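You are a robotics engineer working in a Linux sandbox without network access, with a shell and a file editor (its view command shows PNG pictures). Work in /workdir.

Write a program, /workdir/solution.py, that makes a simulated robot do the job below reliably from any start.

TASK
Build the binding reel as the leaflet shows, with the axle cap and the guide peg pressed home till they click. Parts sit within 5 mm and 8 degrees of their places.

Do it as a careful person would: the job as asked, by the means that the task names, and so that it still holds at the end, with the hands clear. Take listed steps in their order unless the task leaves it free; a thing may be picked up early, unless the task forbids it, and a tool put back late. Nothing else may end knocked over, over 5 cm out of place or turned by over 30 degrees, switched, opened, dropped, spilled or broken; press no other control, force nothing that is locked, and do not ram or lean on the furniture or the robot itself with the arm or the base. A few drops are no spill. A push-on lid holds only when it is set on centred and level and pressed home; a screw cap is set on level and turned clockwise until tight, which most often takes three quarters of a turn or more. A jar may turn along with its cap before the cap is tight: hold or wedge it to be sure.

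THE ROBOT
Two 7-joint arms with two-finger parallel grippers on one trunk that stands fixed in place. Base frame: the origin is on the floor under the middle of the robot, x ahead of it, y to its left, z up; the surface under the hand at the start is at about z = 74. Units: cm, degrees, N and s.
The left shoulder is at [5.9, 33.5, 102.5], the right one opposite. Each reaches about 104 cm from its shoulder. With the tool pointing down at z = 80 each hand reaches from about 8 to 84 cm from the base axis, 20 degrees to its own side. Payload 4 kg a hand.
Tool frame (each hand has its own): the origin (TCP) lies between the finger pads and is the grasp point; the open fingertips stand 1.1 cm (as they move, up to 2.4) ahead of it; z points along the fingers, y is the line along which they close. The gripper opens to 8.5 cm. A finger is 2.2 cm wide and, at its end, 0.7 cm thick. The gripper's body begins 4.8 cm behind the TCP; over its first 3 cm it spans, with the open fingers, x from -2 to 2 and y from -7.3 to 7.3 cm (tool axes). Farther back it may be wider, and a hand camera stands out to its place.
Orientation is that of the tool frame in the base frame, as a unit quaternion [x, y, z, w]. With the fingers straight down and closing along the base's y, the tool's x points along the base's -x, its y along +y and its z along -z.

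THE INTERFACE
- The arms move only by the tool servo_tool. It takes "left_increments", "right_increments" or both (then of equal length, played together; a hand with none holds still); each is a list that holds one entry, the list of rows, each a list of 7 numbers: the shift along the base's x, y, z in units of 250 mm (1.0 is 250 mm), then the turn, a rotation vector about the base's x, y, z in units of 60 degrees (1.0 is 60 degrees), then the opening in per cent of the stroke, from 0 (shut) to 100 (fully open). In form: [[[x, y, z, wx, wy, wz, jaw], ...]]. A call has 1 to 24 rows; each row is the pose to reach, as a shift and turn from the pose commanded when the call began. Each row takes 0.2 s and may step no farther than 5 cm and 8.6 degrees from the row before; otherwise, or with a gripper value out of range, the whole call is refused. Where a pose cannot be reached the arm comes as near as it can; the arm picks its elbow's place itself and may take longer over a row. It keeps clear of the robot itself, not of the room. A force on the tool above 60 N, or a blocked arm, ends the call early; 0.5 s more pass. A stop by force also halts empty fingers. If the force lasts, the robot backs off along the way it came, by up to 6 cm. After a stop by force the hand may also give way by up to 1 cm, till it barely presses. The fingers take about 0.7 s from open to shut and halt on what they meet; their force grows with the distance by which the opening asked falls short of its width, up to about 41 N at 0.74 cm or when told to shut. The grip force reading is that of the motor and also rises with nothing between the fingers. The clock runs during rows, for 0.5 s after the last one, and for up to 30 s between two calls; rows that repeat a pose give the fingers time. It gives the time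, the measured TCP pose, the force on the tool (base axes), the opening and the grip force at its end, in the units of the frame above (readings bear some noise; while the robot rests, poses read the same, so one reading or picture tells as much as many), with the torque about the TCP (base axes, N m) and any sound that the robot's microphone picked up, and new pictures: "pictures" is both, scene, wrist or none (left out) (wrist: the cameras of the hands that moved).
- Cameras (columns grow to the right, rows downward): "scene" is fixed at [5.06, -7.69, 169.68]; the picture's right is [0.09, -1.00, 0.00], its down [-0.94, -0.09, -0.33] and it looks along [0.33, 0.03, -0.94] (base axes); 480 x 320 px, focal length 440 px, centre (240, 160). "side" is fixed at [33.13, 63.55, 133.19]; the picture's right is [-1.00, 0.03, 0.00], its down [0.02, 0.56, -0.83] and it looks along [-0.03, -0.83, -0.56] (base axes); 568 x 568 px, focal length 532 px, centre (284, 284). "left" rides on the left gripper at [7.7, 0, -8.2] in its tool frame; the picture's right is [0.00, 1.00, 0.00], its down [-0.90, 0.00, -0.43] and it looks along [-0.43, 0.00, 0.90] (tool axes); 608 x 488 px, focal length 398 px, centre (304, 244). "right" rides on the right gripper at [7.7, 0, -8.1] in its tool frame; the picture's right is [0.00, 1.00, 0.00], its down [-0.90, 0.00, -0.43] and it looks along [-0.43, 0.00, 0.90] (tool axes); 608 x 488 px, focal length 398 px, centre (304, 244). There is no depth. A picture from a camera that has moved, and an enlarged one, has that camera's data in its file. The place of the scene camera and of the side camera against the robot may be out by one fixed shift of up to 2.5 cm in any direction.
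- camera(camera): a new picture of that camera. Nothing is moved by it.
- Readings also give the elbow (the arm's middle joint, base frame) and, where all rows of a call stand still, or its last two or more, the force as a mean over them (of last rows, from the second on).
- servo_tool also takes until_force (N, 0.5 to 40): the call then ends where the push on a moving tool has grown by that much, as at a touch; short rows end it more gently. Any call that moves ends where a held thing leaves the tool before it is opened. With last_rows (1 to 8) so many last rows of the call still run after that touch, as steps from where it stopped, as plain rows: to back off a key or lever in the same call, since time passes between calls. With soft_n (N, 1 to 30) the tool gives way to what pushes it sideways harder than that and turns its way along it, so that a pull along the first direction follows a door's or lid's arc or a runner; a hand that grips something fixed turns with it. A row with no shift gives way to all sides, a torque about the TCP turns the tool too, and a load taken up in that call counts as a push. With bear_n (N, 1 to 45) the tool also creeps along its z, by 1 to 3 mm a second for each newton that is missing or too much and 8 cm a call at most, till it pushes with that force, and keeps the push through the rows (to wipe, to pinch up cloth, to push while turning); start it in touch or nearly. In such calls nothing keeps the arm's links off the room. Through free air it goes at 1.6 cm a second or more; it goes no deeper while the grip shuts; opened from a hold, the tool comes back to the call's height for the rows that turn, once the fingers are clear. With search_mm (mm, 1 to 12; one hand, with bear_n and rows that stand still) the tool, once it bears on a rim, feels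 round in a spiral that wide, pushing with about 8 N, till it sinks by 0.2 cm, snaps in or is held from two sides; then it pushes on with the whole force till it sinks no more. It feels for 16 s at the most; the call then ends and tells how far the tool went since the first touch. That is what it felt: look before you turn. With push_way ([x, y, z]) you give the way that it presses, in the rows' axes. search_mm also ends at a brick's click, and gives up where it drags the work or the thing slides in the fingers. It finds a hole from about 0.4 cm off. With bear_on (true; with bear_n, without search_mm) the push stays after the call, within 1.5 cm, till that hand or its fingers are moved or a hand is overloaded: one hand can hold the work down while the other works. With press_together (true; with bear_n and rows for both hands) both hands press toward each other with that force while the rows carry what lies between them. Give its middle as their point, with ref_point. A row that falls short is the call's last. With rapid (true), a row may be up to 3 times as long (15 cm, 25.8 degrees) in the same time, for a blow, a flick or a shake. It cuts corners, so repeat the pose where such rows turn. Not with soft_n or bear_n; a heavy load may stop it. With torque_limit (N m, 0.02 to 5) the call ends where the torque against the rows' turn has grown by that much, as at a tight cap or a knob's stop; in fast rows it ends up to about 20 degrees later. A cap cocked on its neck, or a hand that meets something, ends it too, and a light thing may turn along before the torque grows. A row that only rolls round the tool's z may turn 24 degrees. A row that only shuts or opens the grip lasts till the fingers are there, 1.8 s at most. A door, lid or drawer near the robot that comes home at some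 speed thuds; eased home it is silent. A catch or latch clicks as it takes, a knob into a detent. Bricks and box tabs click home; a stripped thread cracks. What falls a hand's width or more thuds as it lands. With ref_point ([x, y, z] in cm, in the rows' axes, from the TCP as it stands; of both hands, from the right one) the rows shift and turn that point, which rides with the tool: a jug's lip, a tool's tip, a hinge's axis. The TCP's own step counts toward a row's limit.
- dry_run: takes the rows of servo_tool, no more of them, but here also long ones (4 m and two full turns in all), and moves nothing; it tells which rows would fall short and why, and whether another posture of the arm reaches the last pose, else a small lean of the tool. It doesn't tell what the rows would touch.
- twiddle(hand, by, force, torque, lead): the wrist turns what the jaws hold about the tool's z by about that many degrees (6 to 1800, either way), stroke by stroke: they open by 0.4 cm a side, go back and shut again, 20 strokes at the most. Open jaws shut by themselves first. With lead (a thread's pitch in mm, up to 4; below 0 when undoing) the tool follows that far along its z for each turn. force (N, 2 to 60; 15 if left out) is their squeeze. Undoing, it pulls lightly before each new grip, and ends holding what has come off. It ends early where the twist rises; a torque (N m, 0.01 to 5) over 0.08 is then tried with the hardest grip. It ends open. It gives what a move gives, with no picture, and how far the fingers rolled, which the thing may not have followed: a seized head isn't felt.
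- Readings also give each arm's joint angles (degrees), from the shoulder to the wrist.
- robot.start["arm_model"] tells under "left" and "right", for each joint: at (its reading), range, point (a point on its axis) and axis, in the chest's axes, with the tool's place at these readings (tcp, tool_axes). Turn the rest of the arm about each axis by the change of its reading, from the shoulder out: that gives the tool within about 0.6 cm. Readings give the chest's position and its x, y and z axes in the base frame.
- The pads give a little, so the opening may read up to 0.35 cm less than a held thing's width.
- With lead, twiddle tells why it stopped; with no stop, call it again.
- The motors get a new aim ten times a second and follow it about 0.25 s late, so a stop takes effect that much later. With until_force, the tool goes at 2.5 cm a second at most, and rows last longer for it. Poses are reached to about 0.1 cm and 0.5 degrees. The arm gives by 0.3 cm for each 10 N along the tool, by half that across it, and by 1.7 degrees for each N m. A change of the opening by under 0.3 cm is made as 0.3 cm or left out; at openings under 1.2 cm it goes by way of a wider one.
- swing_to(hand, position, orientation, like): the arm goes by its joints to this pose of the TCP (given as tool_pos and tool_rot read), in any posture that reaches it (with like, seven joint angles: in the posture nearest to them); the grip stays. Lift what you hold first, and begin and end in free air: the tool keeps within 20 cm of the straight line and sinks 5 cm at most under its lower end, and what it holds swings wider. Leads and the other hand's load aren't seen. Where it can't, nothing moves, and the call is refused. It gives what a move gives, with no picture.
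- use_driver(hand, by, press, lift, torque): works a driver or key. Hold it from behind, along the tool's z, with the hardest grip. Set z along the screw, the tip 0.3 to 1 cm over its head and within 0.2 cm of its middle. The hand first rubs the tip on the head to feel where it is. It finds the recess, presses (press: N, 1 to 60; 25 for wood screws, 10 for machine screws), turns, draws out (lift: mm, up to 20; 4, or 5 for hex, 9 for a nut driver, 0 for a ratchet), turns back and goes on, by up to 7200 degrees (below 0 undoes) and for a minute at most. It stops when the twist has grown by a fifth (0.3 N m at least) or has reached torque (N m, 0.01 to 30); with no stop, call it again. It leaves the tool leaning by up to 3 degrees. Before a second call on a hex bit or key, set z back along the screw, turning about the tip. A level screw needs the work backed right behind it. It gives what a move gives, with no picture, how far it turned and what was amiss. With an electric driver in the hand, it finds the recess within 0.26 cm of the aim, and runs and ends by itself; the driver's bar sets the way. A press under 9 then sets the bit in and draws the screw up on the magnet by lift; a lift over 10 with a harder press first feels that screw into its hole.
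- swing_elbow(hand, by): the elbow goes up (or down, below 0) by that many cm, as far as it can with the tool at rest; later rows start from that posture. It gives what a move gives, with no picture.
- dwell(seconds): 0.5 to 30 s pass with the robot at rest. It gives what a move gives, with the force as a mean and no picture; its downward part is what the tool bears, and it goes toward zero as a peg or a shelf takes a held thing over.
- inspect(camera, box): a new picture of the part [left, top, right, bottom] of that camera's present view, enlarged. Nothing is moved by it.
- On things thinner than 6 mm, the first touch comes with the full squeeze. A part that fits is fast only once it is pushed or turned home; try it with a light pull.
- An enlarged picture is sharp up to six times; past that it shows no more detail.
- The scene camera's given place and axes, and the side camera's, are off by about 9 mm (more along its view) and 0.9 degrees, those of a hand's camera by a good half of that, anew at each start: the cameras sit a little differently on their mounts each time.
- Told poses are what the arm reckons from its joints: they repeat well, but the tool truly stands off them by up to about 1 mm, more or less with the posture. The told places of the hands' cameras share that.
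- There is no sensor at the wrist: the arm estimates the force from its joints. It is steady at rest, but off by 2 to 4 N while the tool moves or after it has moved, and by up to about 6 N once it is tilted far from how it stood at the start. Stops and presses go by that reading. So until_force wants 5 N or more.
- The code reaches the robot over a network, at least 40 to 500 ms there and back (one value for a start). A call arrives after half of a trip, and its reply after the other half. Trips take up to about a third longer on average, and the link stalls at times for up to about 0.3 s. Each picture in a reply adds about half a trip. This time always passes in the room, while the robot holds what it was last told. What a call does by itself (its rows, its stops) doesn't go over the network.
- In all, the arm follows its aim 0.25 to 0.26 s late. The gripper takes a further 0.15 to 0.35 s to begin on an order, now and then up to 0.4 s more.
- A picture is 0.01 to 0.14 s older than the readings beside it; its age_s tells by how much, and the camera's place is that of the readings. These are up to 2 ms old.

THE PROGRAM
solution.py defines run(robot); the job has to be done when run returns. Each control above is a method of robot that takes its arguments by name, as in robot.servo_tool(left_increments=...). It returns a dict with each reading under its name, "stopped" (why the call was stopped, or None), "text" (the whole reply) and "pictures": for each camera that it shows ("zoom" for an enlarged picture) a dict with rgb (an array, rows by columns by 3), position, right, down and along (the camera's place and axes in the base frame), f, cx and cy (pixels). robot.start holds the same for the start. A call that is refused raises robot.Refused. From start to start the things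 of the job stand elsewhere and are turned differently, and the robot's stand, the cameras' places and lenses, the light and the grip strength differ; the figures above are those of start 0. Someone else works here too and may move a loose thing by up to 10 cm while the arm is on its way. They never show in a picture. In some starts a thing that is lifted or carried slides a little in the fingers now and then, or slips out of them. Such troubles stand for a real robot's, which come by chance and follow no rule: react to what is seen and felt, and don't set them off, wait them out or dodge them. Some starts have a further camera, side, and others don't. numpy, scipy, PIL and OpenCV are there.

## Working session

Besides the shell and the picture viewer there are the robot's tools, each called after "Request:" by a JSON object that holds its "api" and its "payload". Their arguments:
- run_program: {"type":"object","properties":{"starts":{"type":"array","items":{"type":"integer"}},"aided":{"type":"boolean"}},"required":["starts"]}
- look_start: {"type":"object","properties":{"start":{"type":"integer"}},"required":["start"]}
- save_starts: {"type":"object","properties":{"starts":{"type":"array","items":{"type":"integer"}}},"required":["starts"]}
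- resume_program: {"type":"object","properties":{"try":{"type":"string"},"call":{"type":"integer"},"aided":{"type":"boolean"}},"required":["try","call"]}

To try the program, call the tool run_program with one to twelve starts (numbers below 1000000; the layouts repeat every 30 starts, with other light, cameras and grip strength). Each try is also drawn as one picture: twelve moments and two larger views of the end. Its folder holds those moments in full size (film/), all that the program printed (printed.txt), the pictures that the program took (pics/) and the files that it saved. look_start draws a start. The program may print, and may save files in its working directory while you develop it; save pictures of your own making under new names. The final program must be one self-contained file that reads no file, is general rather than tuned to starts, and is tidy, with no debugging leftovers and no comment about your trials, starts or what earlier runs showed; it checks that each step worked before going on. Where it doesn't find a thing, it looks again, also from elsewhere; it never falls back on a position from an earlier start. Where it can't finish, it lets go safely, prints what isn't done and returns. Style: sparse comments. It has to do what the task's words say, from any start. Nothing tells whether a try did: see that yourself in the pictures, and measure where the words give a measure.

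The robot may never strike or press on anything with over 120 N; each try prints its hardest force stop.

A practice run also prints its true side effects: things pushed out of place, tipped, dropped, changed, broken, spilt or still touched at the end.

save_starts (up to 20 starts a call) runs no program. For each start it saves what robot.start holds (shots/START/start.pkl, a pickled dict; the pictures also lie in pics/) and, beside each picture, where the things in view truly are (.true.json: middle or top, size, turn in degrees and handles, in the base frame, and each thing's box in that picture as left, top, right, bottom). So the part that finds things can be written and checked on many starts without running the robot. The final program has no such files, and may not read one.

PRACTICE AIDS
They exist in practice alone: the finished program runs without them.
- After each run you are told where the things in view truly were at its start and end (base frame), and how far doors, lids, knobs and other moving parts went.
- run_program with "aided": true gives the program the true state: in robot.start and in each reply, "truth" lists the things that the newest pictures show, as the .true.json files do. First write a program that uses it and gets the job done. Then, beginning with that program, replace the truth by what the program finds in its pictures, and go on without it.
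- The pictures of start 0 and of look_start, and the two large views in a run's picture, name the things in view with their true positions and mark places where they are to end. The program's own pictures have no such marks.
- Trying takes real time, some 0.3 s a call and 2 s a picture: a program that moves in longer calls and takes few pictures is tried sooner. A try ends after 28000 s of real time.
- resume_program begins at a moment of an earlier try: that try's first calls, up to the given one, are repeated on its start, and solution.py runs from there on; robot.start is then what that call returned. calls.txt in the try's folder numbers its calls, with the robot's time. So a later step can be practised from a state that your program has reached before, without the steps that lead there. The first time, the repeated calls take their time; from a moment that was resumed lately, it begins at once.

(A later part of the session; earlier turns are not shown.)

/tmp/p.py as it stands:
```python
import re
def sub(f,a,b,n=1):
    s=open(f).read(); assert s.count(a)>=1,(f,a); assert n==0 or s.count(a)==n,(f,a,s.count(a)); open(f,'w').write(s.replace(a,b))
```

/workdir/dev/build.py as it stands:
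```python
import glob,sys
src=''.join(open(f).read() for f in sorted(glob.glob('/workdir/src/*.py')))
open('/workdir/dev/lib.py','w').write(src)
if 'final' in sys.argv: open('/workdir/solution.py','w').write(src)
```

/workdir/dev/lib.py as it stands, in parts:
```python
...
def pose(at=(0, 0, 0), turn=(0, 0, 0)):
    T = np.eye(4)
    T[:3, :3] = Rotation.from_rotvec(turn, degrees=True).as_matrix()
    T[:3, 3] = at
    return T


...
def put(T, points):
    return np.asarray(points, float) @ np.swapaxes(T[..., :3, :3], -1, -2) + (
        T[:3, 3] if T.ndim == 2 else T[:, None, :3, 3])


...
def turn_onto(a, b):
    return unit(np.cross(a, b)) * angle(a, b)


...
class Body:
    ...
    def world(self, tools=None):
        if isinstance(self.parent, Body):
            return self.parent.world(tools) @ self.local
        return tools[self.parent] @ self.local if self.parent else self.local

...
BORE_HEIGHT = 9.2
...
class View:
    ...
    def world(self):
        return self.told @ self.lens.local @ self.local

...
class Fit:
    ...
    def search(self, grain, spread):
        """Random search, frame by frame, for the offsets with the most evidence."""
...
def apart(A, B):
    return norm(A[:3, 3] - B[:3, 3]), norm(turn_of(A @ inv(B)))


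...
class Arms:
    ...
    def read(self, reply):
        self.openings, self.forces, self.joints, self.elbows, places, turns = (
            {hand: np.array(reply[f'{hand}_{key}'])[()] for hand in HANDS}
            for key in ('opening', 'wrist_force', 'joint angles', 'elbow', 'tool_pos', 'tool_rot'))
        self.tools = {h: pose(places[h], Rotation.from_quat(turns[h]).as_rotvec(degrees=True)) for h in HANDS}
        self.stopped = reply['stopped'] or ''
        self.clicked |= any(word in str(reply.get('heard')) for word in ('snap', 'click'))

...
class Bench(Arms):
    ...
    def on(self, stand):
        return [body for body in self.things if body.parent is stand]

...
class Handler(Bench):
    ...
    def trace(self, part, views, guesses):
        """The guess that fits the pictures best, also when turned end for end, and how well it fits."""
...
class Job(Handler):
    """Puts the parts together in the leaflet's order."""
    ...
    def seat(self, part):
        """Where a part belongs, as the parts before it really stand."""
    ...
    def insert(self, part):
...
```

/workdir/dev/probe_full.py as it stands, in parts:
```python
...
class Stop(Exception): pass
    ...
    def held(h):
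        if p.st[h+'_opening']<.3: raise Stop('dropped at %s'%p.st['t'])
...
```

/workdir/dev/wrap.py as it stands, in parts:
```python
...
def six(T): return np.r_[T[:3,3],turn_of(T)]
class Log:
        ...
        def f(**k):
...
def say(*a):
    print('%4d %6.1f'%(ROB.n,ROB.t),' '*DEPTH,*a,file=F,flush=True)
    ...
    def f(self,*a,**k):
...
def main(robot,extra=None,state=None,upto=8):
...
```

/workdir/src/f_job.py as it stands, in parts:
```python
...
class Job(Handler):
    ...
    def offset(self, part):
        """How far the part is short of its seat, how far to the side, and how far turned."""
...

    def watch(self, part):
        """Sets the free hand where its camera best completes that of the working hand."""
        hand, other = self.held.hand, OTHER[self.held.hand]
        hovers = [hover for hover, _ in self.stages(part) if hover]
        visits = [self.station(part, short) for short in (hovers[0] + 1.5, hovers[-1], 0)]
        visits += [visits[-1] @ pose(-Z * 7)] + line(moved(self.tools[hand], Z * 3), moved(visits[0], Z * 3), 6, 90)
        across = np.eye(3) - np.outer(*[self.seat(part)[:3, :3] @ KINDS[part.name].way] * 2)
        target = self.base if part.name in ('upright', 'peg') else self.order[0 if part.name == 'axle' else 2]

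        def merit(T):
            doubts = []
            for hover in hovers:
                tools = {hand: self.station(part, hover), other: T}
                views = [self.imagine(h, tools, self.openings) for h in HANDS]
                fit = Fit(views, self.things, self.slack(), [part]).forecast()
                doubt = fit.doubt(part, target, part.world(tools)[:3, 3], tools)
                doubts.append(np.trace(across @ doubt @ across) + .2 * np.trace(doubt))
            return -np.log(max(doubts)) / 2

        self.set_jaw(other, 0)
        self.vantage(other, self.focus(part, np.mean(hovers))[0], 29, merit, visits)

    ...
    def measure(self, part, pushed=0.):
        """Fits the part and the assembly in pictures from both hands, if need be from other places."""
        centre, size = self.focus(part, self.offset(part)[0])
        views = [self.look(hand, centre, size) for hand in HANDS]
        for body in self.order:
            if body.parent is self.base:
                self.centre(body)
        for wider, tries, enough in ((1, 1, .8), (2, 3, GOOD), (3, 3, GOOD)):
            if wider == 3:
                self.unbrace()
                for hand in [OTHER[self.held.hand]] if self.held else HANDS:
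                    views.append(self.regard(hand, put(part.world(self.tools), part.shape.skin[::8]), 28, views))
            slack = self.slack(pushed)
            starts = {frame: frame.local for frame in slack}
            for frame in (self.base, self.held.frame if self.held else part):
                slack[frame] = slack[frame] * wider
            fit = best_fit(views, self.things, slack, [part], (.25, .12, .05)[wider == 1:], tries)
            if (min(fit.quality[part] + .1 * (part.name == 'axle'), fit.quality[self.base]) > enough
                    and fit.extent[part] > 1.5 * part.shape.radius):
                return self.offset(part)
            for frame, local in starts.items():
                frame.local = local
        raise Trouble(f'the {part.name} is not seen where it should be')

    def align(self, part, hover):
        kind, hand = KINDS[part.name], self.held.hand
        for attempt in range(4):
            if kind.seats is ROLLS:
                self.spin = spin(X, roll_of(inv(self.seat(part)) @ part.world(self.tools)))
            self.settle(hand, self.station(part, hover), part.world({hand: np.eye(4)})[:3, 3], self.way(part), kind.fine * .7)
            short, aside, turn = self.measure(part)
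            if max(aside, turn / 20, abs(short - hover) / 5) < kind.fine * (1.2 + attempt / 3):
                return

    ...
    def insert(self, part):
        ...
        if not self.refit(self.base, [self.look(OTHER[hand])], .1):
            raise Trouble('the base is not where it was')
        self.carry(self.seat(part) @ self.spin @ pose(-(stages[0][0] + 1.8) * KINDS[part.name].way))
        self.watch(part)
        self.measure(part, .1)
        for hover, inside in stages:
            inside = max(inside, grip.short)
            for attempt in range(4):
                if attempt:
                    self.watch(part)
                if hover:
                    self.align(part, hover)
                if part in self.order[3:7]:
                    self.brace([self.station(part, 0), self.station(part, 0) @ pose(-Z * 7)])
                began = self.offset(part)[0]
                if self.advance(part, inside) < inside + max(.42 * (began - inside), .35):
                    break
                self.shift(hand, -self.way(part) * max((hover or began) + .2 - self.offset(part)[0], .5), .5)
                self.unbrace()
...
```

```bash
cd /workdir; awk '/mount axle/{f=1} /mount disc/{f=0} f' runs/033_start56/trace.txt | cut -c1-170 | sed -n 20,62p; ls runs/033_start56/fits | grep state; ls runs/033_start50/fits | grep state
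```

```text
 123  177.3      fit#53 axle:0.86/23 | 
 123  177.3      fit#54 axle:0.16/34 | 
 123  177.3     grip_is_good -> True cpu0.2
 124  180.6     travel right P[27.6  5.  10.6] lean15 cam-4 j [  2  45  18  80 -32  62 -69] elbow y -28 6s cpu0.3
 124  180.6    watch axle
 126  180.6     fit#55 base:0.88/27 upright:0.96/7 upright:0.89/32 axle:0.89/67 | 
 126  180.6    measure axle 0.10 -> (14.81 0.23 0.39) cpu0.2
 126  180.6    align axle 12.95
 129  185.7       settle 3 ['[-2  4 -1]/0.4']
 131  185.7      fit#56 base:0.87/32 upright:0.88/19 upright:0.89/27 axle:0.86/65 | 
 131  185.7     measure axle -> (12.96 0.09 0.44) cpu0.3
 134  189.3       settle 3 ['[ 3 -3  0]/0.2']
 136  189.3      fit#57 base:0.87/32 upright:0.88/19 upright:0.88/27 axle:0.85/66 | 
 136  189.3     measure axle -> (12.93 0.12 0.49) cpu0.3
 138  191.8       settle 2 ['[-3  2  0]/0.5']
 140  191.8      fit#58 base:0.87/33 upright:0.87/19 upright:0.91/27 axle:0.86/65 | 
 140  191.8     measure axle -> (12.98 0.13 0.34) cpu0.2
 143  195.3       settle 3 ['[-3 -2 -2]/0.4']
 145  195.3      fit#59 base:0.86/32 upright:0.87/19 upright:0.88/27 axle:0.87/65 | 
 145  195.3     measure axle -> (12.95 0.17 0.48) cpu0.2
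 145  195.3    advance axle 11.40
 146  198.7       servo {'until_force': 8} r [21.43 -0.11 10.69] F[1. 1. 0.]
 147  199.6       servo {'until_force': 8} r [21.19 -0.08 10.72] F[ 1.  1. -1.]
 149  199.6      fit#60 base:0.86/38 upright:0.88/28 upright:0.86/26 axle:0.86/61 | 
 149  199.6     measure axle 0.50 -> (11.48 0.06 0.43) cpu0.2
 149  199.6    advance -> 11.48 cpu0.2
 149  199.6    align axle 7.50
 155  206.6       settle 6 ['[-4  2 -2]/0.2']
 157  206.6      fit#61 base:0.90/60 upright:0.86/27 upright:0.88/26 axle:0.79/59 | 
 157  206.6     measure axle -> (7.50 0.19 0.66) cpu0.3
 160  210.0       settle 3 ['[ 0 -1  0]/0.3']
 162  210.0      fit#62 base:0.82/60 upright:0.85/27 upright:0.91/26 axle:0.81/59 | 
 162  210.0     measure axle -> (7.55 0.20 0.68) cpu0.3
 168  216.2       settle 6 ['[ 3  3 -2]/0.2']
 170  216.2      fit#63 base:0.82/59 upright:0.89/27 upright:0.89/26 axle:0.79/57 | 
 170  216.2     measure axle -> (7.42 0.26 0.91) cpu0.2
 171  218.0       settle 1 ['[-2  0  2]/0.3']
 173  218.0      fit#64 base:0.76/61 upright:0.87/27 upright:0.90/26 axle:0.81/59 | 
 173  218.0      fit#65 base:0.78/61 upright:0.87/27 upright:0.91/26 axle:0.81/59 | 
 173  218.0      fit#66 base:0.76/61 upright:0.87/27 upright:0.90/26 axle:0.81/59 | 
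 173  218.0      fit#67 base:0.75/61 upright:0.87/27 upright:0.90/26 axle:0.81/59 | 
 173  218.0     measure axle -> (7.56 0.26 0.99) cpu1.2
 173  218.0    advance axle 5.80
state104.pkl
state195.pkl
state238.pkl
state271.pkl
state314.pkl
state36.pkl
state391.pkl
state443.pkl
state72.pkl
state124.pkl
state243.pkl
state299.pkl
state341.pkl
state36.pkl
state382.pkl
state435.pkl
state532.pkl
state99.pkl
```

```bash
cd /workdir; cat >> dev/wrap.py <<'E'
def detail(w):
    m0=Job.measure
    def vec(self,part):
        rel=inv(self.seat(part))@part.world(self.tools); return six(rel)
    def measure(self,part,*a):
        fr=[self.base]+self.on(self.base)+([self.held.frame] if self.held else [])
        pre=[f.local for f in fr]; v0=vec(self,part)
        r=m0(self,part,*a)
        say('   DET pre',v0,'post',vec(self,part))
        say('   DET   ',*['%s%s'%(f.name[:4],six(inv(p)@f.local)) for f,p in zip(fr,pre)])
        return r
    Job.measure=measure
E
cat > solution.py <<'E'
import sys; sys.path.insert(0,'/workdir/dev')
import wrap
def run(robot): wrap.main(robot,wrap.detail,('033_start56',104),upto=3)
E
```

```text
(no output)
```

Request:
{"api": "resume_program", "payload": {"try": "033_start56", "call": 104}}

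```text
start 56: the program ran to its end; ended at 218 s after 58 calls; force stops 0; side effects: none; picture: runs/034_start56/film.png
truly, at the start (base frame, cm): reel base middle [64.0, -7.7, 76.1], turned -96.0 degrees; reel upright middle [65.6, -23.7, 80.8], turned -92.0 degrees; reel upright middle [65.4, -29.3, 80.8], turned -92.0 degrees; crank axle middle [49.6, -24.5, 79.0], turned -89.0 degrees; reel disc middle [66.9, 18.5, 79.6], turned -2.0 degrees; reel disc middle [66.8, 14.5, 79.6], turned -2.0 degrees; coral binding roll middle [50.9, 20.0, 78.3], turned 56.0 degrees; axle cap middle [50.7, 12.0, 76.8], turned 167.0 degrees; guide peg middle [48.3, 0.0, 79.0], turned -92.0 degrees; roll rest middle [50.8, 16.0, 75.3], turned -92.0 degrees; axle rest middle [49.6, -23.0, 78.0], turned -92.0 degrees; disc holder middle [66.8, 16.5, 76.1], turned -92.0 degrees; upright holder middle [65.5, -26.5, 75.6], turned -92.0 degrees; peg holder middle [48.3, 0.0, 75.8], turned -92.0 degrees; blue project board middle [57.7, -4.2, 74.4], turned -92.0 degrees
truly, at the end (base frame, cm): reel base middle [64.0, -7.7, 76.1], turned -96.0 degrees; reel upright middle [63.8, -9.7, 81.0], turned -96.0 degrees; reel upright middle [63.3, -15.2, 81.0], turned -96.0 degrees; crank axle middle [63.7, -11.8, 82.7], turned -179.0 degrees; reel disc middle [66.9, 18.5, 79.6], turned -2.0 degrees; reel disc middle [66.8, 14.5, 79.6], turned -2.0 degrees; coral binding roll middle [50.9, 20.0, 78.3], turned 56.0 degrees; axle cap middle [50.7, 12.0, 76.8], turned 167.0 degrees; guide peg middle [48.3, 0.0, 79.0], turned -92.0 degrees; upright holder middle [65.5, -26.5, 75.6], turned -92.0 degrees; axle rest middle [49.6, -23.0, 78.0], turned -92.0 degrees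; blue project board middle [57.7, -4.2, 74.4], turned -92.0 degrees; binding reel leaflet middle [88.2, -13.6, 87.3], turned -96.0 degrees; peg holder middle [48.3, 0.0, 75.8], turned -92.0 degrees; disc holder middle [66.8, 16.5, 76.1], turned -92.0 degrees; roll rest middle [50.8, 16.0, 75.3], turned -92.0 degrees
calls 162 t 218 real 137 cpu 11 done 3
```

```bash
cd /workdir; grep -E "DET|align|advance|settle" runs/034_start56/trace.txt | sed 's/  */ /g' | cut -c1-230
```

```text
 113 162.6 settle 1 ['[3 1 4]/0.4']
 125 179.9 DET pre [14.74 -0.04 -0.13 1.15 -0.23 0.07] post [14.7 0.14 -0.07 1.36 0.18 -0.27]
 125 179.9 DET base[-0.05 -0.08 0. 0. 0. 0.01] upri[-0.01 0. 0.01 -0.02 0.31 0.1 ] upri[ 0.01 -0.01 0.06 0. 0.08 0.11] grip[-0.07 -0.01 0. 0.29 -0.41 0.26]
 125 179.9 align axle 12.95
 129 186.0 settle 4 ['[-4 0 1]/0.2']
 131 186.0 DET pre [12.95 -0.04 0.01 1.26 0.01 0.16] post [12.97 -0. -0.03 1.38 0.1 0.13]
 131 186.0 DET base[-0.02 -0.02 0. 0. 0. -0.02] upri[-0.01 -0. 0.04 -0.01 0.06 -0.18] upri[0. 0. 0.02 0. 0.04 0.02] grip[ 0.02 -0.01 0.04 0.13 -0.09 0.01]
 131 186.0 advance axle 11.40
 135 190.4 DET pre [11.38 0.09 -0.04 1.38 0.1 0.13] post [11.37 0.05 -0.19 1.31 -0.56 0.13]
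 135 190.4 DET base[-0.01 0.04 0. 0. 0. 0.03] upri[ 0.02 0. 0.02 -0.03 -0.14 0.41] upri[-0.01 -0. 0.02 0.02 -0.05 -0.08] grip[-0.04 -0.01 -0.01 -0.08 0.66 -0.02]
 135 190.4 advance -> 11.37 cpu0.3
 135 190.4 align axle 7.50
 136 192.9 settle 1 ['[ 0 -8 0]/0.4']
 138 192.9 DET pre [ 7.59 -0.01 0. 1.28 0.18 -0.37] post [ 7.55 -0.03 -0.24 0.85 -0.72 0.08]
 138 192.9 DET base[-0.02 0.02 0. 0. 0. -0.19] upri[-0.01 -0. 0.01 0. 0.12 -0.01] upri[-0. 0.01 0.04 -0.13 -0.85 0.06] grip[-0.04 -0.04 0.03 -0.49 0.9 -0.15]
 140 196.2 settle 2 ['[4 0 0]/0.2']
 142 196.2 DET pre [ 7.49 0.04 -0. 0.81 -0.23 -0. ] post [ 7.59 0. 0.32 0.98 1.05 -0.12]
 142 196.2 DET base[-0. 0.03 0. 0. 0. 0.12] upri[-0. -0. -0. 0.02 -0.07 -0.08] upri[ 0.01 0. 0.11 -0.06 -0.28 -0.05] grip[ 0.07 0. -0.03 0.16 -1.28 -0.04]
 144 198.9 settle 2 ['[-4 2 0]/0.1']
 146 198.9 DET pre [ 7.48 -0.04 -0. 0.88 0.07 -0.01] post [ 7.42 -0.01 -0.25 0.76 -0.84 0.05]
 146 198.9 DET base[ 0. -0.02 0. 0. 0. -0.05] upri[-0. 0. 0.01 -0.02 0. 0. ] upri[-0. -0.01 -0.09 0.23 1.32 -0.01] grip[-0.05 -0.01 0.03 -0.12 0.91 0.01]
 148 201.5 settle 2 ['[-1 -1 -1]/0.2']
 150 201.5 DET pre [ 7.51 -0.01 -0.01 0.87 0.13 0.03] post [ 7.46 -0.02 -0.31 0.72 -1.1 0.04]
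 150 201.5 DET base[0.02 0.01 0. 0. 0. 0.02] upri[ 0. 0. -0.01 0.01 0. 0.02] upri[-0.02 0.01 0.04 -0.18 0.24 -0.03] grip[-0.02 0. 0.01 -0.15 1.24 -0. ]
 150 201.5 advance axle 5.80
 154 206.4 DET pre [ 5.73 0.04 -0.28 0.66 -1.18 0.12] post [ 6.04 0.02 0. 0.37 -0.11 0.02]
 154 206.4 DET base[-0.01 -0. 0. 0. 0. 0.05] upri[ 0.01 0. 0.02 -0.02 -1.24 0.12] upri[ 0.02 -0.01 -0.04 0.18 -1.96 0. ] grip[ 0.1 0.02 -0.07 -0.26 -1.07 0.14]
 154 206.4 advance -> 6.04 cpu1.0
 154 206.4 advance axle 0.45
 158 214.2 DET pre [ 0.43 0.02 -0.03 0.45 -0.02 0.01] post [ 0.27 -0.04 0. 0.36 -0. 0.35]
 158 214.2 DET base[-0.01 -0.01 0. 0. 0. -0.12] upri[-0.01 -0. -0.03 0.03 1.07 0.07] upri[-0.01 0. -0.09 -0.08 1.76 -0.12] grip[-0.01 0.01 0. -0.14 -0.02 -0.19]
 158 214.2 advance -> 0.27 cpu0.3
 162 217.8 DET pre [ 0.27 -0.04 -0.04 0.36 -0.36 0.34] post [ 0.2 0.01 -0.04 0.23 -0.12 0.09]
 162 217.8 DET base[ 0. -0.02 0. 0. 0. 0.07] upri[-0. -0. -0.02 -0. 0.24 -0.06] upri[-0. 0. -0.02 0.03 -0.08 0.16] axle[-0.08 0.06 -0.03 -0.14 0.2 -0.28]
```

```bash
cd /workdir; grep -E "fit#|align|advance" runs/034_start56/trace.txt | sed 's/  */ /g' | cut -c1-150 | sed -n 8,22p; python3 - <<'E'
import cv2,numpy as np
ims=[cv2.imread(f'/workdir/runs/034_start56/fits/{n:03d}.jpg') for n in (12,13)]
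cv2.imwrite('/tmp/m.png',np.vstack(ims))
E
```

```text
 122 176.7 fit#8 axle:0.17/34 | 
 125 179.9 fit#9 base:0.89/27 upright:0.95/8 upright:0.92/32 axle:0.89/67 | 
 125 179.9 align axle 12.95
 131 186.0 fit#10 base:0.88/32 upright:0.85/19 upright:0.90/27 axle:0.87/66 | 
 131 186.0 advance axle 11.40
 135 190.4 fit#11 base:0.86/38 upright:0.86/28 upright:0.91/26 axle:0.85/63 | 
 135 190.4 advance -> 11.37 cpu0.3
 135 190.4 align axle 7.50
 138 192.9 fit#12 base:0.80/60 upright:0.89/27 upright:0.90/26 axle:0.80/62 | 
 138 192.9 fit#13 base:0.80/60 upright:0.89/27 upright:0.90/26 axle:0.80/62 | 
 138 192.9 fit#14 base:0.80/60 upright:0.89/27 upright:0.89/27 axle:0.83/62 | 
 138 192.9 fit#15 base:0.80/60 upright:0.88/27 upright:0.89/27 axle:0.83/62 | 
 142 196.2 fit#16 base:0.82/61 upright:0.87/27 upright:0.88/27 axle:0.83/61 | grip[ 0.07 0. -0.03 0.16 -1.28 -0.04]
 146 198.9 fit#17 base:0.81/60 upright:0.88/27 upright:0.89/27 axle:0.83/61 | 
 150 201.5 fit#18 base:0.78/61 upright:0.87/27 upright:0.90/27 axle:0.77/61 | 
```

View /tmp/m.png

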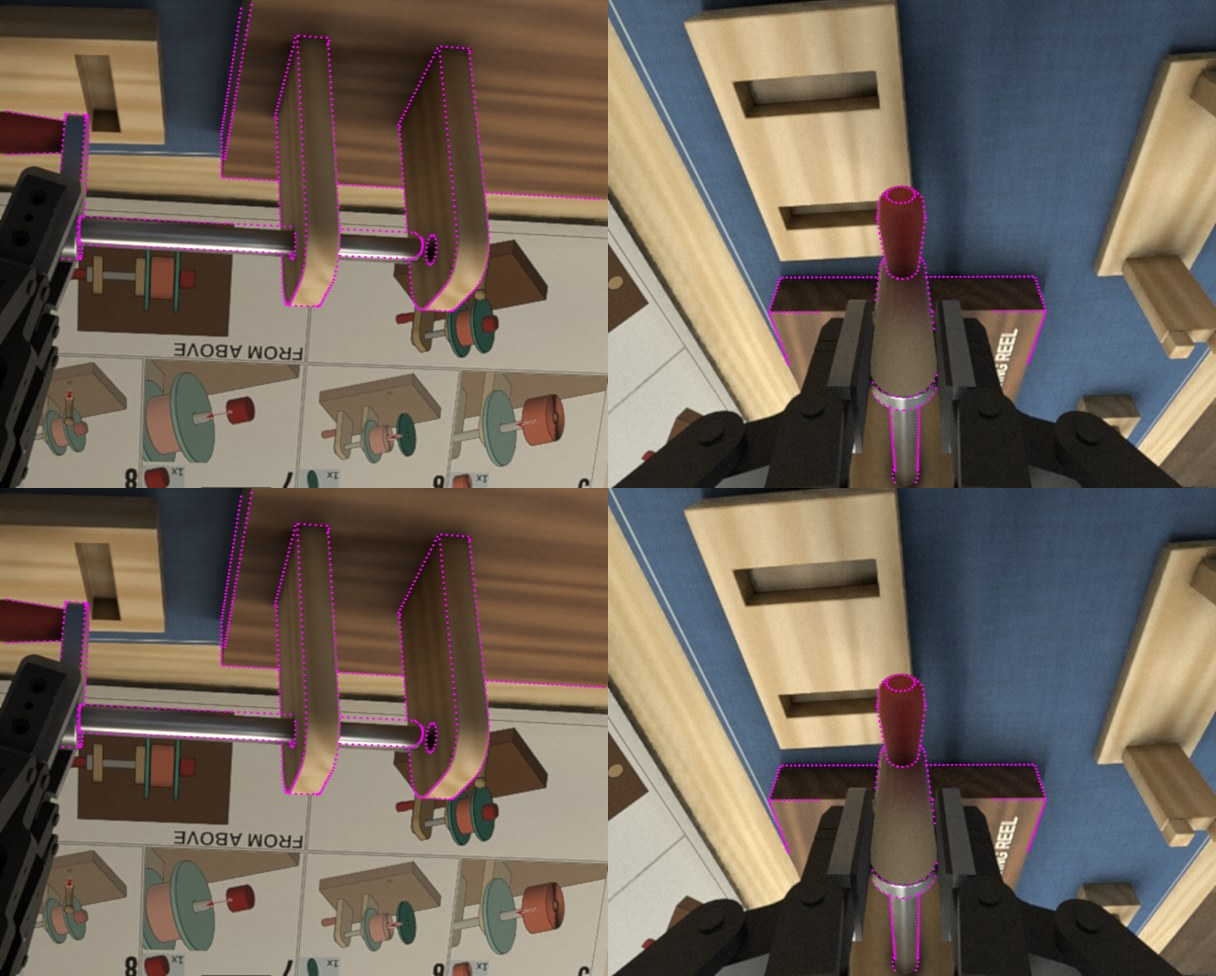

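```bash
cd /workdir; python3 - <<'E'
exec(open('/tmp/p.py').read())
f='src/f_job.py'
sub(f,'''                    and fit.extent[part] > 1.5 * part.shape.radius):
                return self.offset(part)
''','''                    and fit.extent[part] > 1.5 * part.shape.radius):
                if self.held and part.name == 'axle' and 6.6 < self.offset(part)[0] < 10:
                    self.thread(part)
                return self.offset(part)
''')
sub(f,'''    def align(self, part, hover):
''','''    def thread(self, axle):
        """Takes the height of the shiny shaft, which is hard to see, from the bore that it runs through."""
        P, grip = axle.world(self.tools), self.held.frame.world(self.tools)
        bore, pivot = put(self.order[1].world(), Z * BORE_HEIGHT), grip[:3, 3]
        shaft = put(P, X * put(inv(P), bore)[0])
        rise = (bore - shaft)[2] - np.clip((bore - shaft)[2], -.03, .03)
        turn = pose(pivot, turn_onto(shaft - pivot, shaft + Z * rise - pivot)) @ pose(-pivot)
        self.held.frame.local = inv(self.tools[self.held.hand]) @ turn @ grip

    def align(self, part, hover):
''')
sub(f,'''    def watch(self, part):
        """Sets the free hand where its camera best completes that of the working hand."""''','''    def watch(self, part, elsewhere=False):
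        """Sets the free hand where its camera best completes that of the working hand."""''')
sub(f,'''            return -np.log(max(doubts)) / 2
''','''            return -np.log(max(doubts)) / 2 + elsewhere * min(apart(T, self.tools[other])[0] / 15, 1)
''')
sub(f,'''                if attempt:
                    self.watch(part)
''','''                if attempt:
                    self.watch(part, elsewhere=True)
''')
E
python3 dev/build.py
```

```text
(no output)
```

Request:
{"api": "resume_program", "payload": {"try": "033_start56", "call": 104}}

```text
start 56: the program ran to its end; ended at 238 s after 74 calls; force stops 0; side effects: none; picture: runs/035_start56/film.png
truly, at the start (base frame, cm): reel base middle [64.0, -7.7, 76.1], turned -96.0 degrees; reel upright middle [65.6, -23.7, 80.8], turned -92.0 degrees; reel upright middle [65.4, -29.3, 80.8], turned -92.0 degrees; crank axle middle [49.6, -24.5, 79.0], turned -89.0 degrees; reel disc middle [66.9, 18.5, 79.6], turned -2.0 degrees; reel disc middle [66.8, 14.5, 79.6], turned -2.0 degrees; coral binding roll middle [50.9, 20.0, 78.3], turned 56.0 degrees; axle cap middle [50.7, 12.0, 76.8], turned 167.0 degrees; guide peg middle [48.3, 0.0, 79.0], turned -92.0 degrees; roll rest middle [50.8, 16.0, 75.3], turned -92.0 degrees; axle rest middle [49.6, -23.0, 78.0], turned -92.0 degrees; disc holder middle [66.8, 16.5, 76.1], turned -92.0 degrees; upright holder middle [65.5, -26.5, 75.6], turned -92.0 degrees; peg holder middle [48.3, 0.0, 75.8], turned -92.0 degrees; blue project board middle [57.7, -4.2, 74.4], turned -92.0 degrees
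truly, at the end (base frame, cm): reel base middle [64.0, -7.7, 76.1], turned -96.0 degrees; reel upright middle [63.8, -9.8, 81.0], turned -96.0 degrees; reel upright middle [63.3, -15.2, 81.0], turned -96.0 degrees; crank axle middle [63.7, -11.6, 82.7], turned 178.0 degrees; reel disc middle [66.9, 18.5, 79.6], turned -2.0 degrees; reel disc middle [66.8, 14.5, 79.6], turned -2.0 degrees; coral binding roll middle [50.9, 20.0, 78.3], turned 56.0 degrees; axle cap middle [50.7, 12.0, 76.8], turned 167.0 degrees; guide peg middle [48.3, 0.0, 79.0], turned -92.0 degrees; upright holder middle [65.5, -26.5, 75.6], turned -92.0 degrees; axle rest middle [49.6, -23.0, 78.0], turned -92.0 degrees; blue project board middle [57.7, -4.2, 74.4], turned -92.0 degrees; binding reel leaflet middle [88.2, -13.6, 87.3], turned -96.0 degrees; peg holder middle [48.3, 0.0, 75.8], turned -92.0 degrees; disc holder middle [66.8, 16.5, 76.1], turned -92.0 degrees; roll rest middle [50.8, 16.0, 75.3], turned -92.0 degrees
calls 178 t 237 real 162 cpu 10 done 3
```

```bash
cd /workdir; grep -E "DET|align|advance|settle" runs/035_start56/trace.txt | sed 's/  */ /g' | cut -c1-230
```

```text
 113 162.3 settle 1 ['[-1 -1 1]/0.3']
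 125 179.1 DET pre [14.73 0.04 -0.11 1.34 -0.2 -0.14] post [14.72 0.16 -0.11 1.74 0.15 -0.34]
 125 179.1 DET base[-0.05 -0.05 0. 0. 0. -0.02] upri[-0.01 0. 0.01 -0.02 0.3 0.1 ] upri[ 0.01 -0.01 0.06 -0.01 0.06 0.09] grip[-0.03 -0.01 0.03 0.45 -0.35 0.12]
 125 179.1 align axle 12.95
 130 186.1 settle 5 ['[-1 1 -3]/0.2']
 132 186.1 DET pre [12.94 -0.01 -0.03 1.82 -0.01 0.22] post [12.94 -0. -0.19 1.74 -0.55 0.26]
 132 186.1 DET base[-0.02 -0. 0. 0. 0. -0.01] upri[-0.01 -0. 0.04 -0.01 0.02 -0.2 ] upri[0. 0. 0.02 0.01 0.02 0.03] grip[-0.02 -0.01 0.01 -0.09 0.54 -0.02]
 135 189.6 settle 3 ['[1 5 2]/0.2']
 137 189.6 DET pre [12.9 0. 0.02 1.82 -0.06 -0.17] post [12.94 0.06 0.12 1.97 0.56 -0.3 ]
 137 189.6 DET base[-0.01 -0.01 0. 0. 0. -0.02] upri[-0. -0. 0.02 0.01 0.02 0.03] upri[-0.01 -0. 0.01 0.01 0.06 -0.03] grip[ 0.04 -0.01 0.03 0.18 -0.62 0.12]
 139 192.4 settle 2 ['[ 3 2 -1]/0.1']
 141 192.4 DET pre [12.93 0.03 -0.01 1.86 0.07 -0.03] post [12.9 -0.01 -0.19 1.75 -0.56 0.1 ]
 141 192.4 DET base[-0.01 0.02 0. 0. 0. -0.02] upri[ 0. -0. 0. 0.01 0.02 -0. ] upri[-0. -0. 0. 0. 0.04 -0.01] grip[-0.03 0. 0.03 -0.14 0.63 -0.1 ]
 143 194.9 settle 2 ['[-4 -4 -2]/0.2']
 145 194.9 DET pre [13. -0.03 -0.02 1.81 -0.16 0.09] post [13.03 -0.01 0.16 1.89 0.48 -0.04]
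 145 194.9 DET base[-0.01 -0.01 0. 0. 0. 0.03] upri[-0. -0. 0. 0. 0.01 -0.01] upri[ 0.01 0. 0. 0. -0.05 0.04] grip[ 0.02 0. -0.03 0.1 -0.64 0.09]
 145 194.9 advance axle 11.40
 149 199.2 DET pre [11.38 0.09 0.12 1.89 0.48 -0.04] post [11.34 -0.02 -0.2 1.43 -0.84 0.18]
 149 199.2 DET base[0. 0.05 0. 0. 0. 0.02] upri[ 0.01 0. 0. -0.03 -0.17 0.36] upri[-0. -0. 0.01 0.02 0.08 -0.1 ] grip[-0.02 0.01 -0. -0.5 1.32 -0.13]
 149 199.2 advance -> 11.34 cpu0.3
 149 199.2 align axle 7.50
 153 204.3 settle 4 ['[ 2 -1 0]/0.3']
 155 204.3 DET pre [7.55 0.01 0.01 1.37 0.3 0.16] post [7.56 0.01 0. 0.98 0.32 0.46]
 155 204.3 DET base[-0. -0.02 0. 0. 0. -0.1 ] upri[-0. -0. -0. 0. 0.1 -0.07] upri[ 0. 0. -0. -0.06 0.08 0.05] grip[ 0.02 -0.02 0.01 -0.43 -0.02 -0.09]
 155 204.3 advance axle 5.80
 159 208.5 DET pre [ 5.71 -0.01 -0.11 0.97 -0. 0.3 ] post [ 5.68 -0.01 -0.38 0.51 -1.16 0.28]
 159 208.5 DET base[0.02 0.01 0. 0. 0. 0.02] upri[ 0.01 0. 0.01 -0.03 -0.02 0.17] upri[ 0.01 -0. 0.01 0.03 -2. -0.02] grip[-0.02 -0.02 -0.01 -0.45 1.15 0.1 ]
 159 208.5 advance -> 5.68 cpu1.2
 159 208.5 advance axle 0.45
 163 216.2 DET pre [ 0.48 0. -0.35 0.6 -1.23 0.27] post [ 0.49 -0.06 0.05 0.41 0.37 0.48]
 163 216.2 DET base[ 0. 0.01 0. 0. 0. -0.08] upri[ 0.01 0. -0.01 0. 0.19 -0.01] upri[ 0. 0. -0.05 -0.02 -0.15 -0.08] grip[ 0.05 0.01 -0.01 -0.21 -1.6 -0.08]
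 163 216.2 advance -> 0.49 cpu0.3
 167 219.9 DET pre [ 0.49 -0.06 -0. 0.41 -0.1 0.52] post [ 0.66 -0.01 -0.05 0.54 -0.15 0.23]
 167 219.9 DET base[-0.01 -0.03 0. 0. 0. 0.1 ] upri[-0. 0. -0.02 -0.01 -0.03 -0.03] upri[-0.01 -0. -0.01 0.02 2.07 -0.02] axle[ 0.5 0.05 -0.08 0.14 -0.18 -0.34]
 174 233.0 settle 2 ['[ 0 2 -2]/0.4']
 178 237.1 DET pre [ 0. -0.01 -0.05 0.54 -0.15 0.23] post [ 0.05 -0. -0.04 0.23 -0.03 0.13]
 178 237.1 DET base[ 0.05 0.03 0. 0. 0. -0. ] upri[-0.01 0. 0. -0.01 -0.1 -0.13] upri[-0. 0. 0.01 -0.08 -0.14 -0.02] axle[ 0.03 -0. -0. -0.32 0.02 0.01]
```

```bash
cd /workdir; grep -E "fit#" runs/035_start56/trace.txt | sed 's/  */ /g' | cut -c1-110 | sed -n 9,14p; python3 - <<'E'
import cv2,numpy as np
ims=[cv2.imread(f'/workdir/runs/035_start56/fits/{n:03d}.jpg')[:,:608] for n in (10,11,12,13)]
print(ims[0].shape)
cv2.imwrite('/tmp/m.png',np.vstack([cv2.resize(i[190:310],None,fx=2,fy=2,interpolation=cv2.INTER_CUBIC) for i in ims]))
E
```

```text
 125 179.1 fit#9 base:0.85/27 upright:0.92/8 upright:0.93/32 axle:0.84/68 | 
 132 186.1 fit#10 base:0.87/31 upright:0.88/19 upright:0.91/27 axle:0.88/67 | 
 137 189.6 fit#11 base:0.86/32 upright:0.84/19 upright:0.90/27 axle:0.86/67 | 
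 141 192.4 fit#12 base:0.88/32 upright:0.84/19 upright:0.91/27 axle:0.86/67 | 
 145 194.9 fit#13 base:0.88/33 upright:0.86/19 upright:0.90/28 axle:0.86/67 | 
 149 199.2 fit#14 base:0.88/38 upright:0.88/28 upright:0.90/26 axle:0.87/63 | grip[-0.02 0.01 -0. -0.5 1.32 -0
(488, 608, 3)
```

View /tmp/m.png

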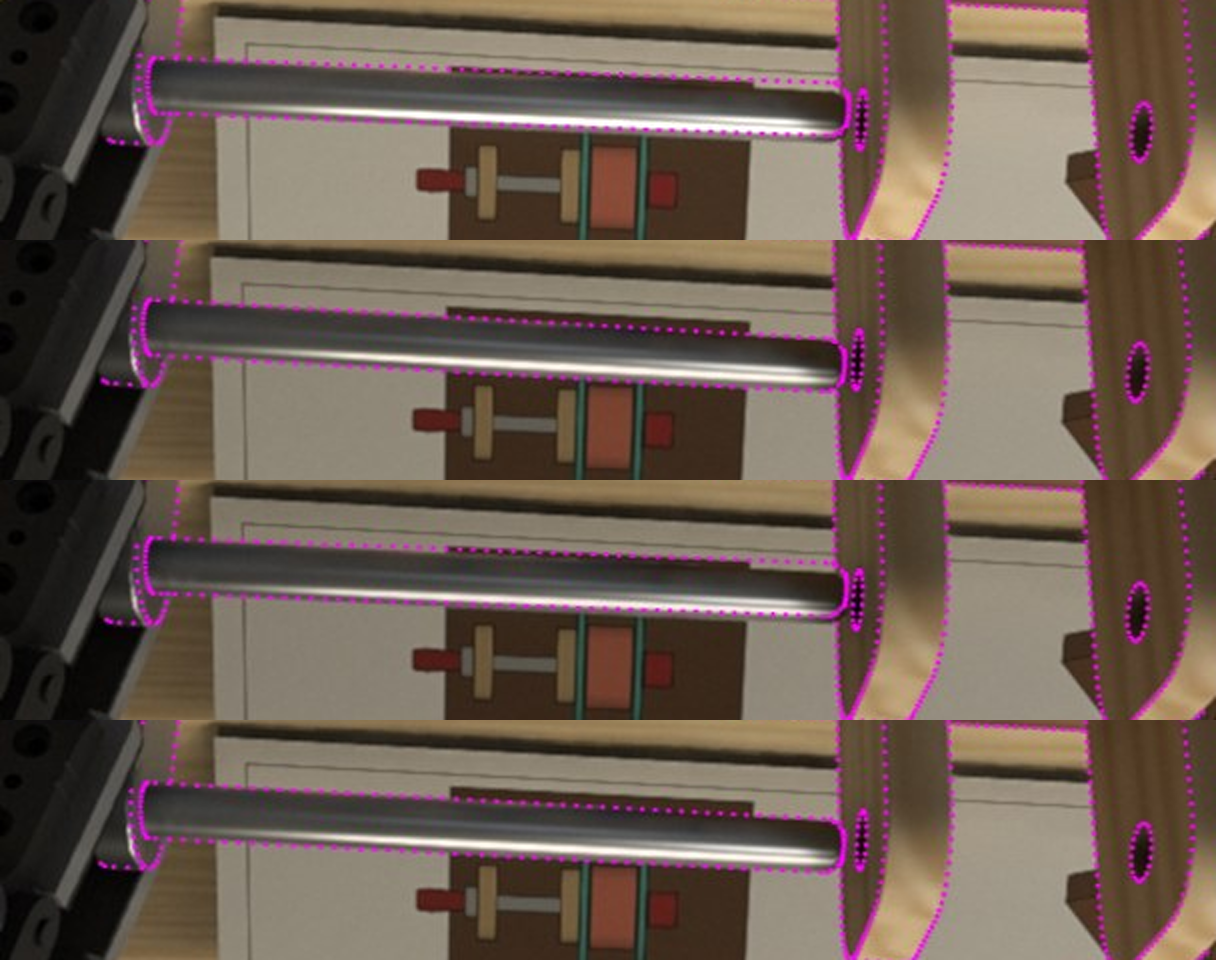

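```bash
cd /workdir; python3 - <<'E'
import glob,re,collections
C=collections.defaultdict(list)
for f in sorted(glob.glob('runs/03[03]_*/trace.txt')):
    cur=None
    for l in open(f):
        m=re.search(r' align (\w+) ([\d.]+)',l)
        if m: cur=[m.group(1)+m.group(2)[:2],[]]; C[cur[0]].append(cur[1]); continue
        if re.search(r' (advance|brace)',l): cur=None
        m=re.search(r'measure \w+ -> \(([^)]*)\)',l)
        if m and cur: cur[1].append(float(m.group(1).split()[1]))
for k,v in C.items(): print(k,sorted(collections.Counter(map(len,v)).items()),[x for x in v if len(x)>=4][:5])
E
```

```text
upright2. [(1, 23), (2, 10), (3, 4), (4, 7)] [[0.07, 0.07, 0.16, 0.16], [0.05, 0.13, 0.08, 0.03], [0.07, 0.17, 0.13, 0.16], [0.18, 0.17, 0.14, 0.15], [0.07, 0.15, 0.19, 0.04]]
axle12 [(1, 8), (2, 10), (3, 1), (4, 4)] [[0.08, 0.08, 0.1, 0.06], [0.74, 0.6, 0.58, 0.24], [0.09, 0.17, 0.24, 0.09], [0.09, 0.12, 0.13, 0.17]]
axle7. [(1, 9), (2, 8), (3, 3), (4, 10)] [[0.07, 0.16, 0.13, 0.05], [0.17, 0.21, 0.1, 0.22], [0.07, 0.13, 0.05, 0.13], [0.07, 0.09, 0.08, 0.02], [0.53, 0.08, 0.73, 0.26]]
disc6. [(1, 9), (2, 11), (3, 1)] []
roll5. [(1, 19), (2, 2)] []
disc2. [(1, 9), (2, 9), (3, 3)] []
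cap1. [(1, 10), (2, 10), (3, 3)] []
peg1. [(1, 10), (2, 13), (3, 3), (4, 2)] [[0.04, 0.22, 0.17, 0.04], [0.14, 0.13, 0.13, 0.02]]
```

```bash
cd /workdir; python3 - <<'E'
import glob,re,collections
for f in sorted(glob.glob('runs/03[03]_*/trace.txt')):
    cur=None
    for l in open(f):
        m=re.search(r' align (upright|peg) ([\d.]+)',l)
        if m: cur=[]; continue
        if re.search(r' (advance|brace)',l):
            if cur and sum('measure' in x for x in cur)>=4:
                print(f, [re.search(r'fit#(\d+)',x).group(1) for x in cur if 'fit#' in x], [x.split('->')[1].split('cpu')[0].strip() for x in cur if 'measure' in x], [x.split('settle')[1].strip()[:22] for x in cur if 'settle' in x])
            cur=None
        if cur is not None: cur.append(l)
E
```

```text
runs/030_start34/trace.txt ['32', '33', '34', '35'] ['(2.14 0.07 0.17)', '(2.27 0.07 0.16)', '(2.30 0.16 0.24)', '(2.24 0.16 0.32)'] ["13 ['[-4 -7 -2]/0.4']", "4 ['[ 0 -2  6]/0.2']", "7 ['[3 2 4]/0.2']", "10 ['[ 4  0 -2]/0.4']"]
runs/030_start47/trace.txt ['32', '33', '34', '35'] ['(2.22 0.05 0.48)', '(2.22 0.13 0.23)', '(2.22 0.08 0.23)', '(2.23 0.03 0.31)'] ["9 ['[ -2  -1 -10]/0.4'", "1 ['[-2  1  1]/0.2']", "7 ['[ 4  0 -2]/0.3']", "2 ['[-2  1 -2]/0.3']"]
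runs/030_start49/trace.txt ['128', '129', '130', '131', '132', '133', '134', '135', '136', '137', '138', '139', '140'] ['(1.52 0.04 1.26)', '(1.45 0.22 2.54)', '(1.89 0.17 3.85)', '(1.57 0.04 0.25)'] ["6 ['[-2  3 -6]/0.1']", "2 ['[ 3 -1 -6]/0.3']", "2 ['[ 0  0 -1]/0.1']", "2 ['[-2  1 -7]/0.4']"]
runs/033_start50/trace.txt ['32', '33', '34', '35'] ['(2.18 0.07 0.14)', '(2.30 0.17 0.18)', '(2.30 0.13 0.20)', '(2.25 0.16 0.19)'] ["10 ['[4 3 1]/0.1']", "6 ['[-1  3  9]/0.2']", "8 ['[4 2 2]/0.2']", "8 ['[-1 -1  3]/0.2']"]
runs/033_start53/trace.txt ['32', '33', '34', '35'] ['(2.29 0.18 0.31)', '(2.23 0.17 0.41)', '(2.21 0.14 0.33)', '(2.19 0.15 0.14)'] ["3 ['[2 2 1]/0.5']", "2 ['[ 0 -3  1]/0.4']", "4 ['[ 1 -1 -8]/0.3']", "7 ['[-3  1 -8]/0.2']"]
runs/033_start54/trace.txt ['32', '33', '34', '35'] ['(2.22 0.07 0.14)', '(2.21 0.15 0.11)', '(2.25 0.19 0.31)', '(2.30 0.04 0.15)'] ["6 ['[-3  2  0]/0.2']", "3 ['[ 1 -3 -3]/0.1']", "2 ['[-1  0 -1]/0.4']", "3 ['[1 0 6]/0.2']"]
runs/033_start54/trace.txt ['130', '131', '132', '133'] ['(1.53 0.14 0.35)', '(1.65 0.13 0.09)', '(1.64 0.13 0.28)', '(1.72 0.02 0.34)'] ["2 ['[-1 -2 -3]/0.3']", "5 ['[ 0  1 -3]/0.2']", "11 ['[ 4 -3 -1]/0.1']", "5 ['[ 3 -1  3]/0.4']"]
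runs/033_start55/trace.txt ['32', '33', '34', '35'] ['(2.14 0.12 1.30)', '(2.33 0.16 1.65)', '(2.22 0.15 0.22)', '(2.27 0.17 0.44)'] ["9 ['[ 2 -4 -3]/0.3']", "2 ['[ 1 -2  5]/0.2']", "2 ['[ 1  1 -2]/0.3']", "2 ['[ 0  1 -3]/0.5']"]
runs/033_start76/trace.txt ['39', '40', '41', '42'] ['(2.28 0.18 0.41)', '(2.22 0.17 0.34)', '(2.28 0.16 0.33)', '(2.28 0.18 0.45)'] ["2 ['[1 2 6]/0.3']", "2 ['[ 1 -3 -1]/0.3']", "1 ['[-1 -1  4]/0.3']", "12 ['[ 5 -1  2]/0.5']"]
```

```bash
cd /workdir; grep -E "fit#(38|39|40|41|42|43) " runs/033_start76/trace.txt | sed 's/  */ /g' | cut -c1-200; python3 - <<'E'
import cv2,numpy as np
ims=[cv2.imread(f'/workdir/runs/033_start76/fits/{n:03d}.jpg') for n in (39,40)]
cv2.imwrite('/tmp/m.png',np.vstack(ims))
E
```

```text
 76 134.5 fit#38 base:0.96/71 upright:0.94/23 | 
 80 137.7 fit#39 base:0.94/68 upright:0.98/23 | 
 84 140.5 fit#40 base:0.97/68 upright:0.96/23 | 
 87 142.3 fit#41 base:0.94/69 upright:0.98/23 | 
 101 154.4 fit#42 base:0.96/68 upright:0.98/23 | 
 106 163.1 fit#43 base:0.96/66 upright:0.96/16 | 
```

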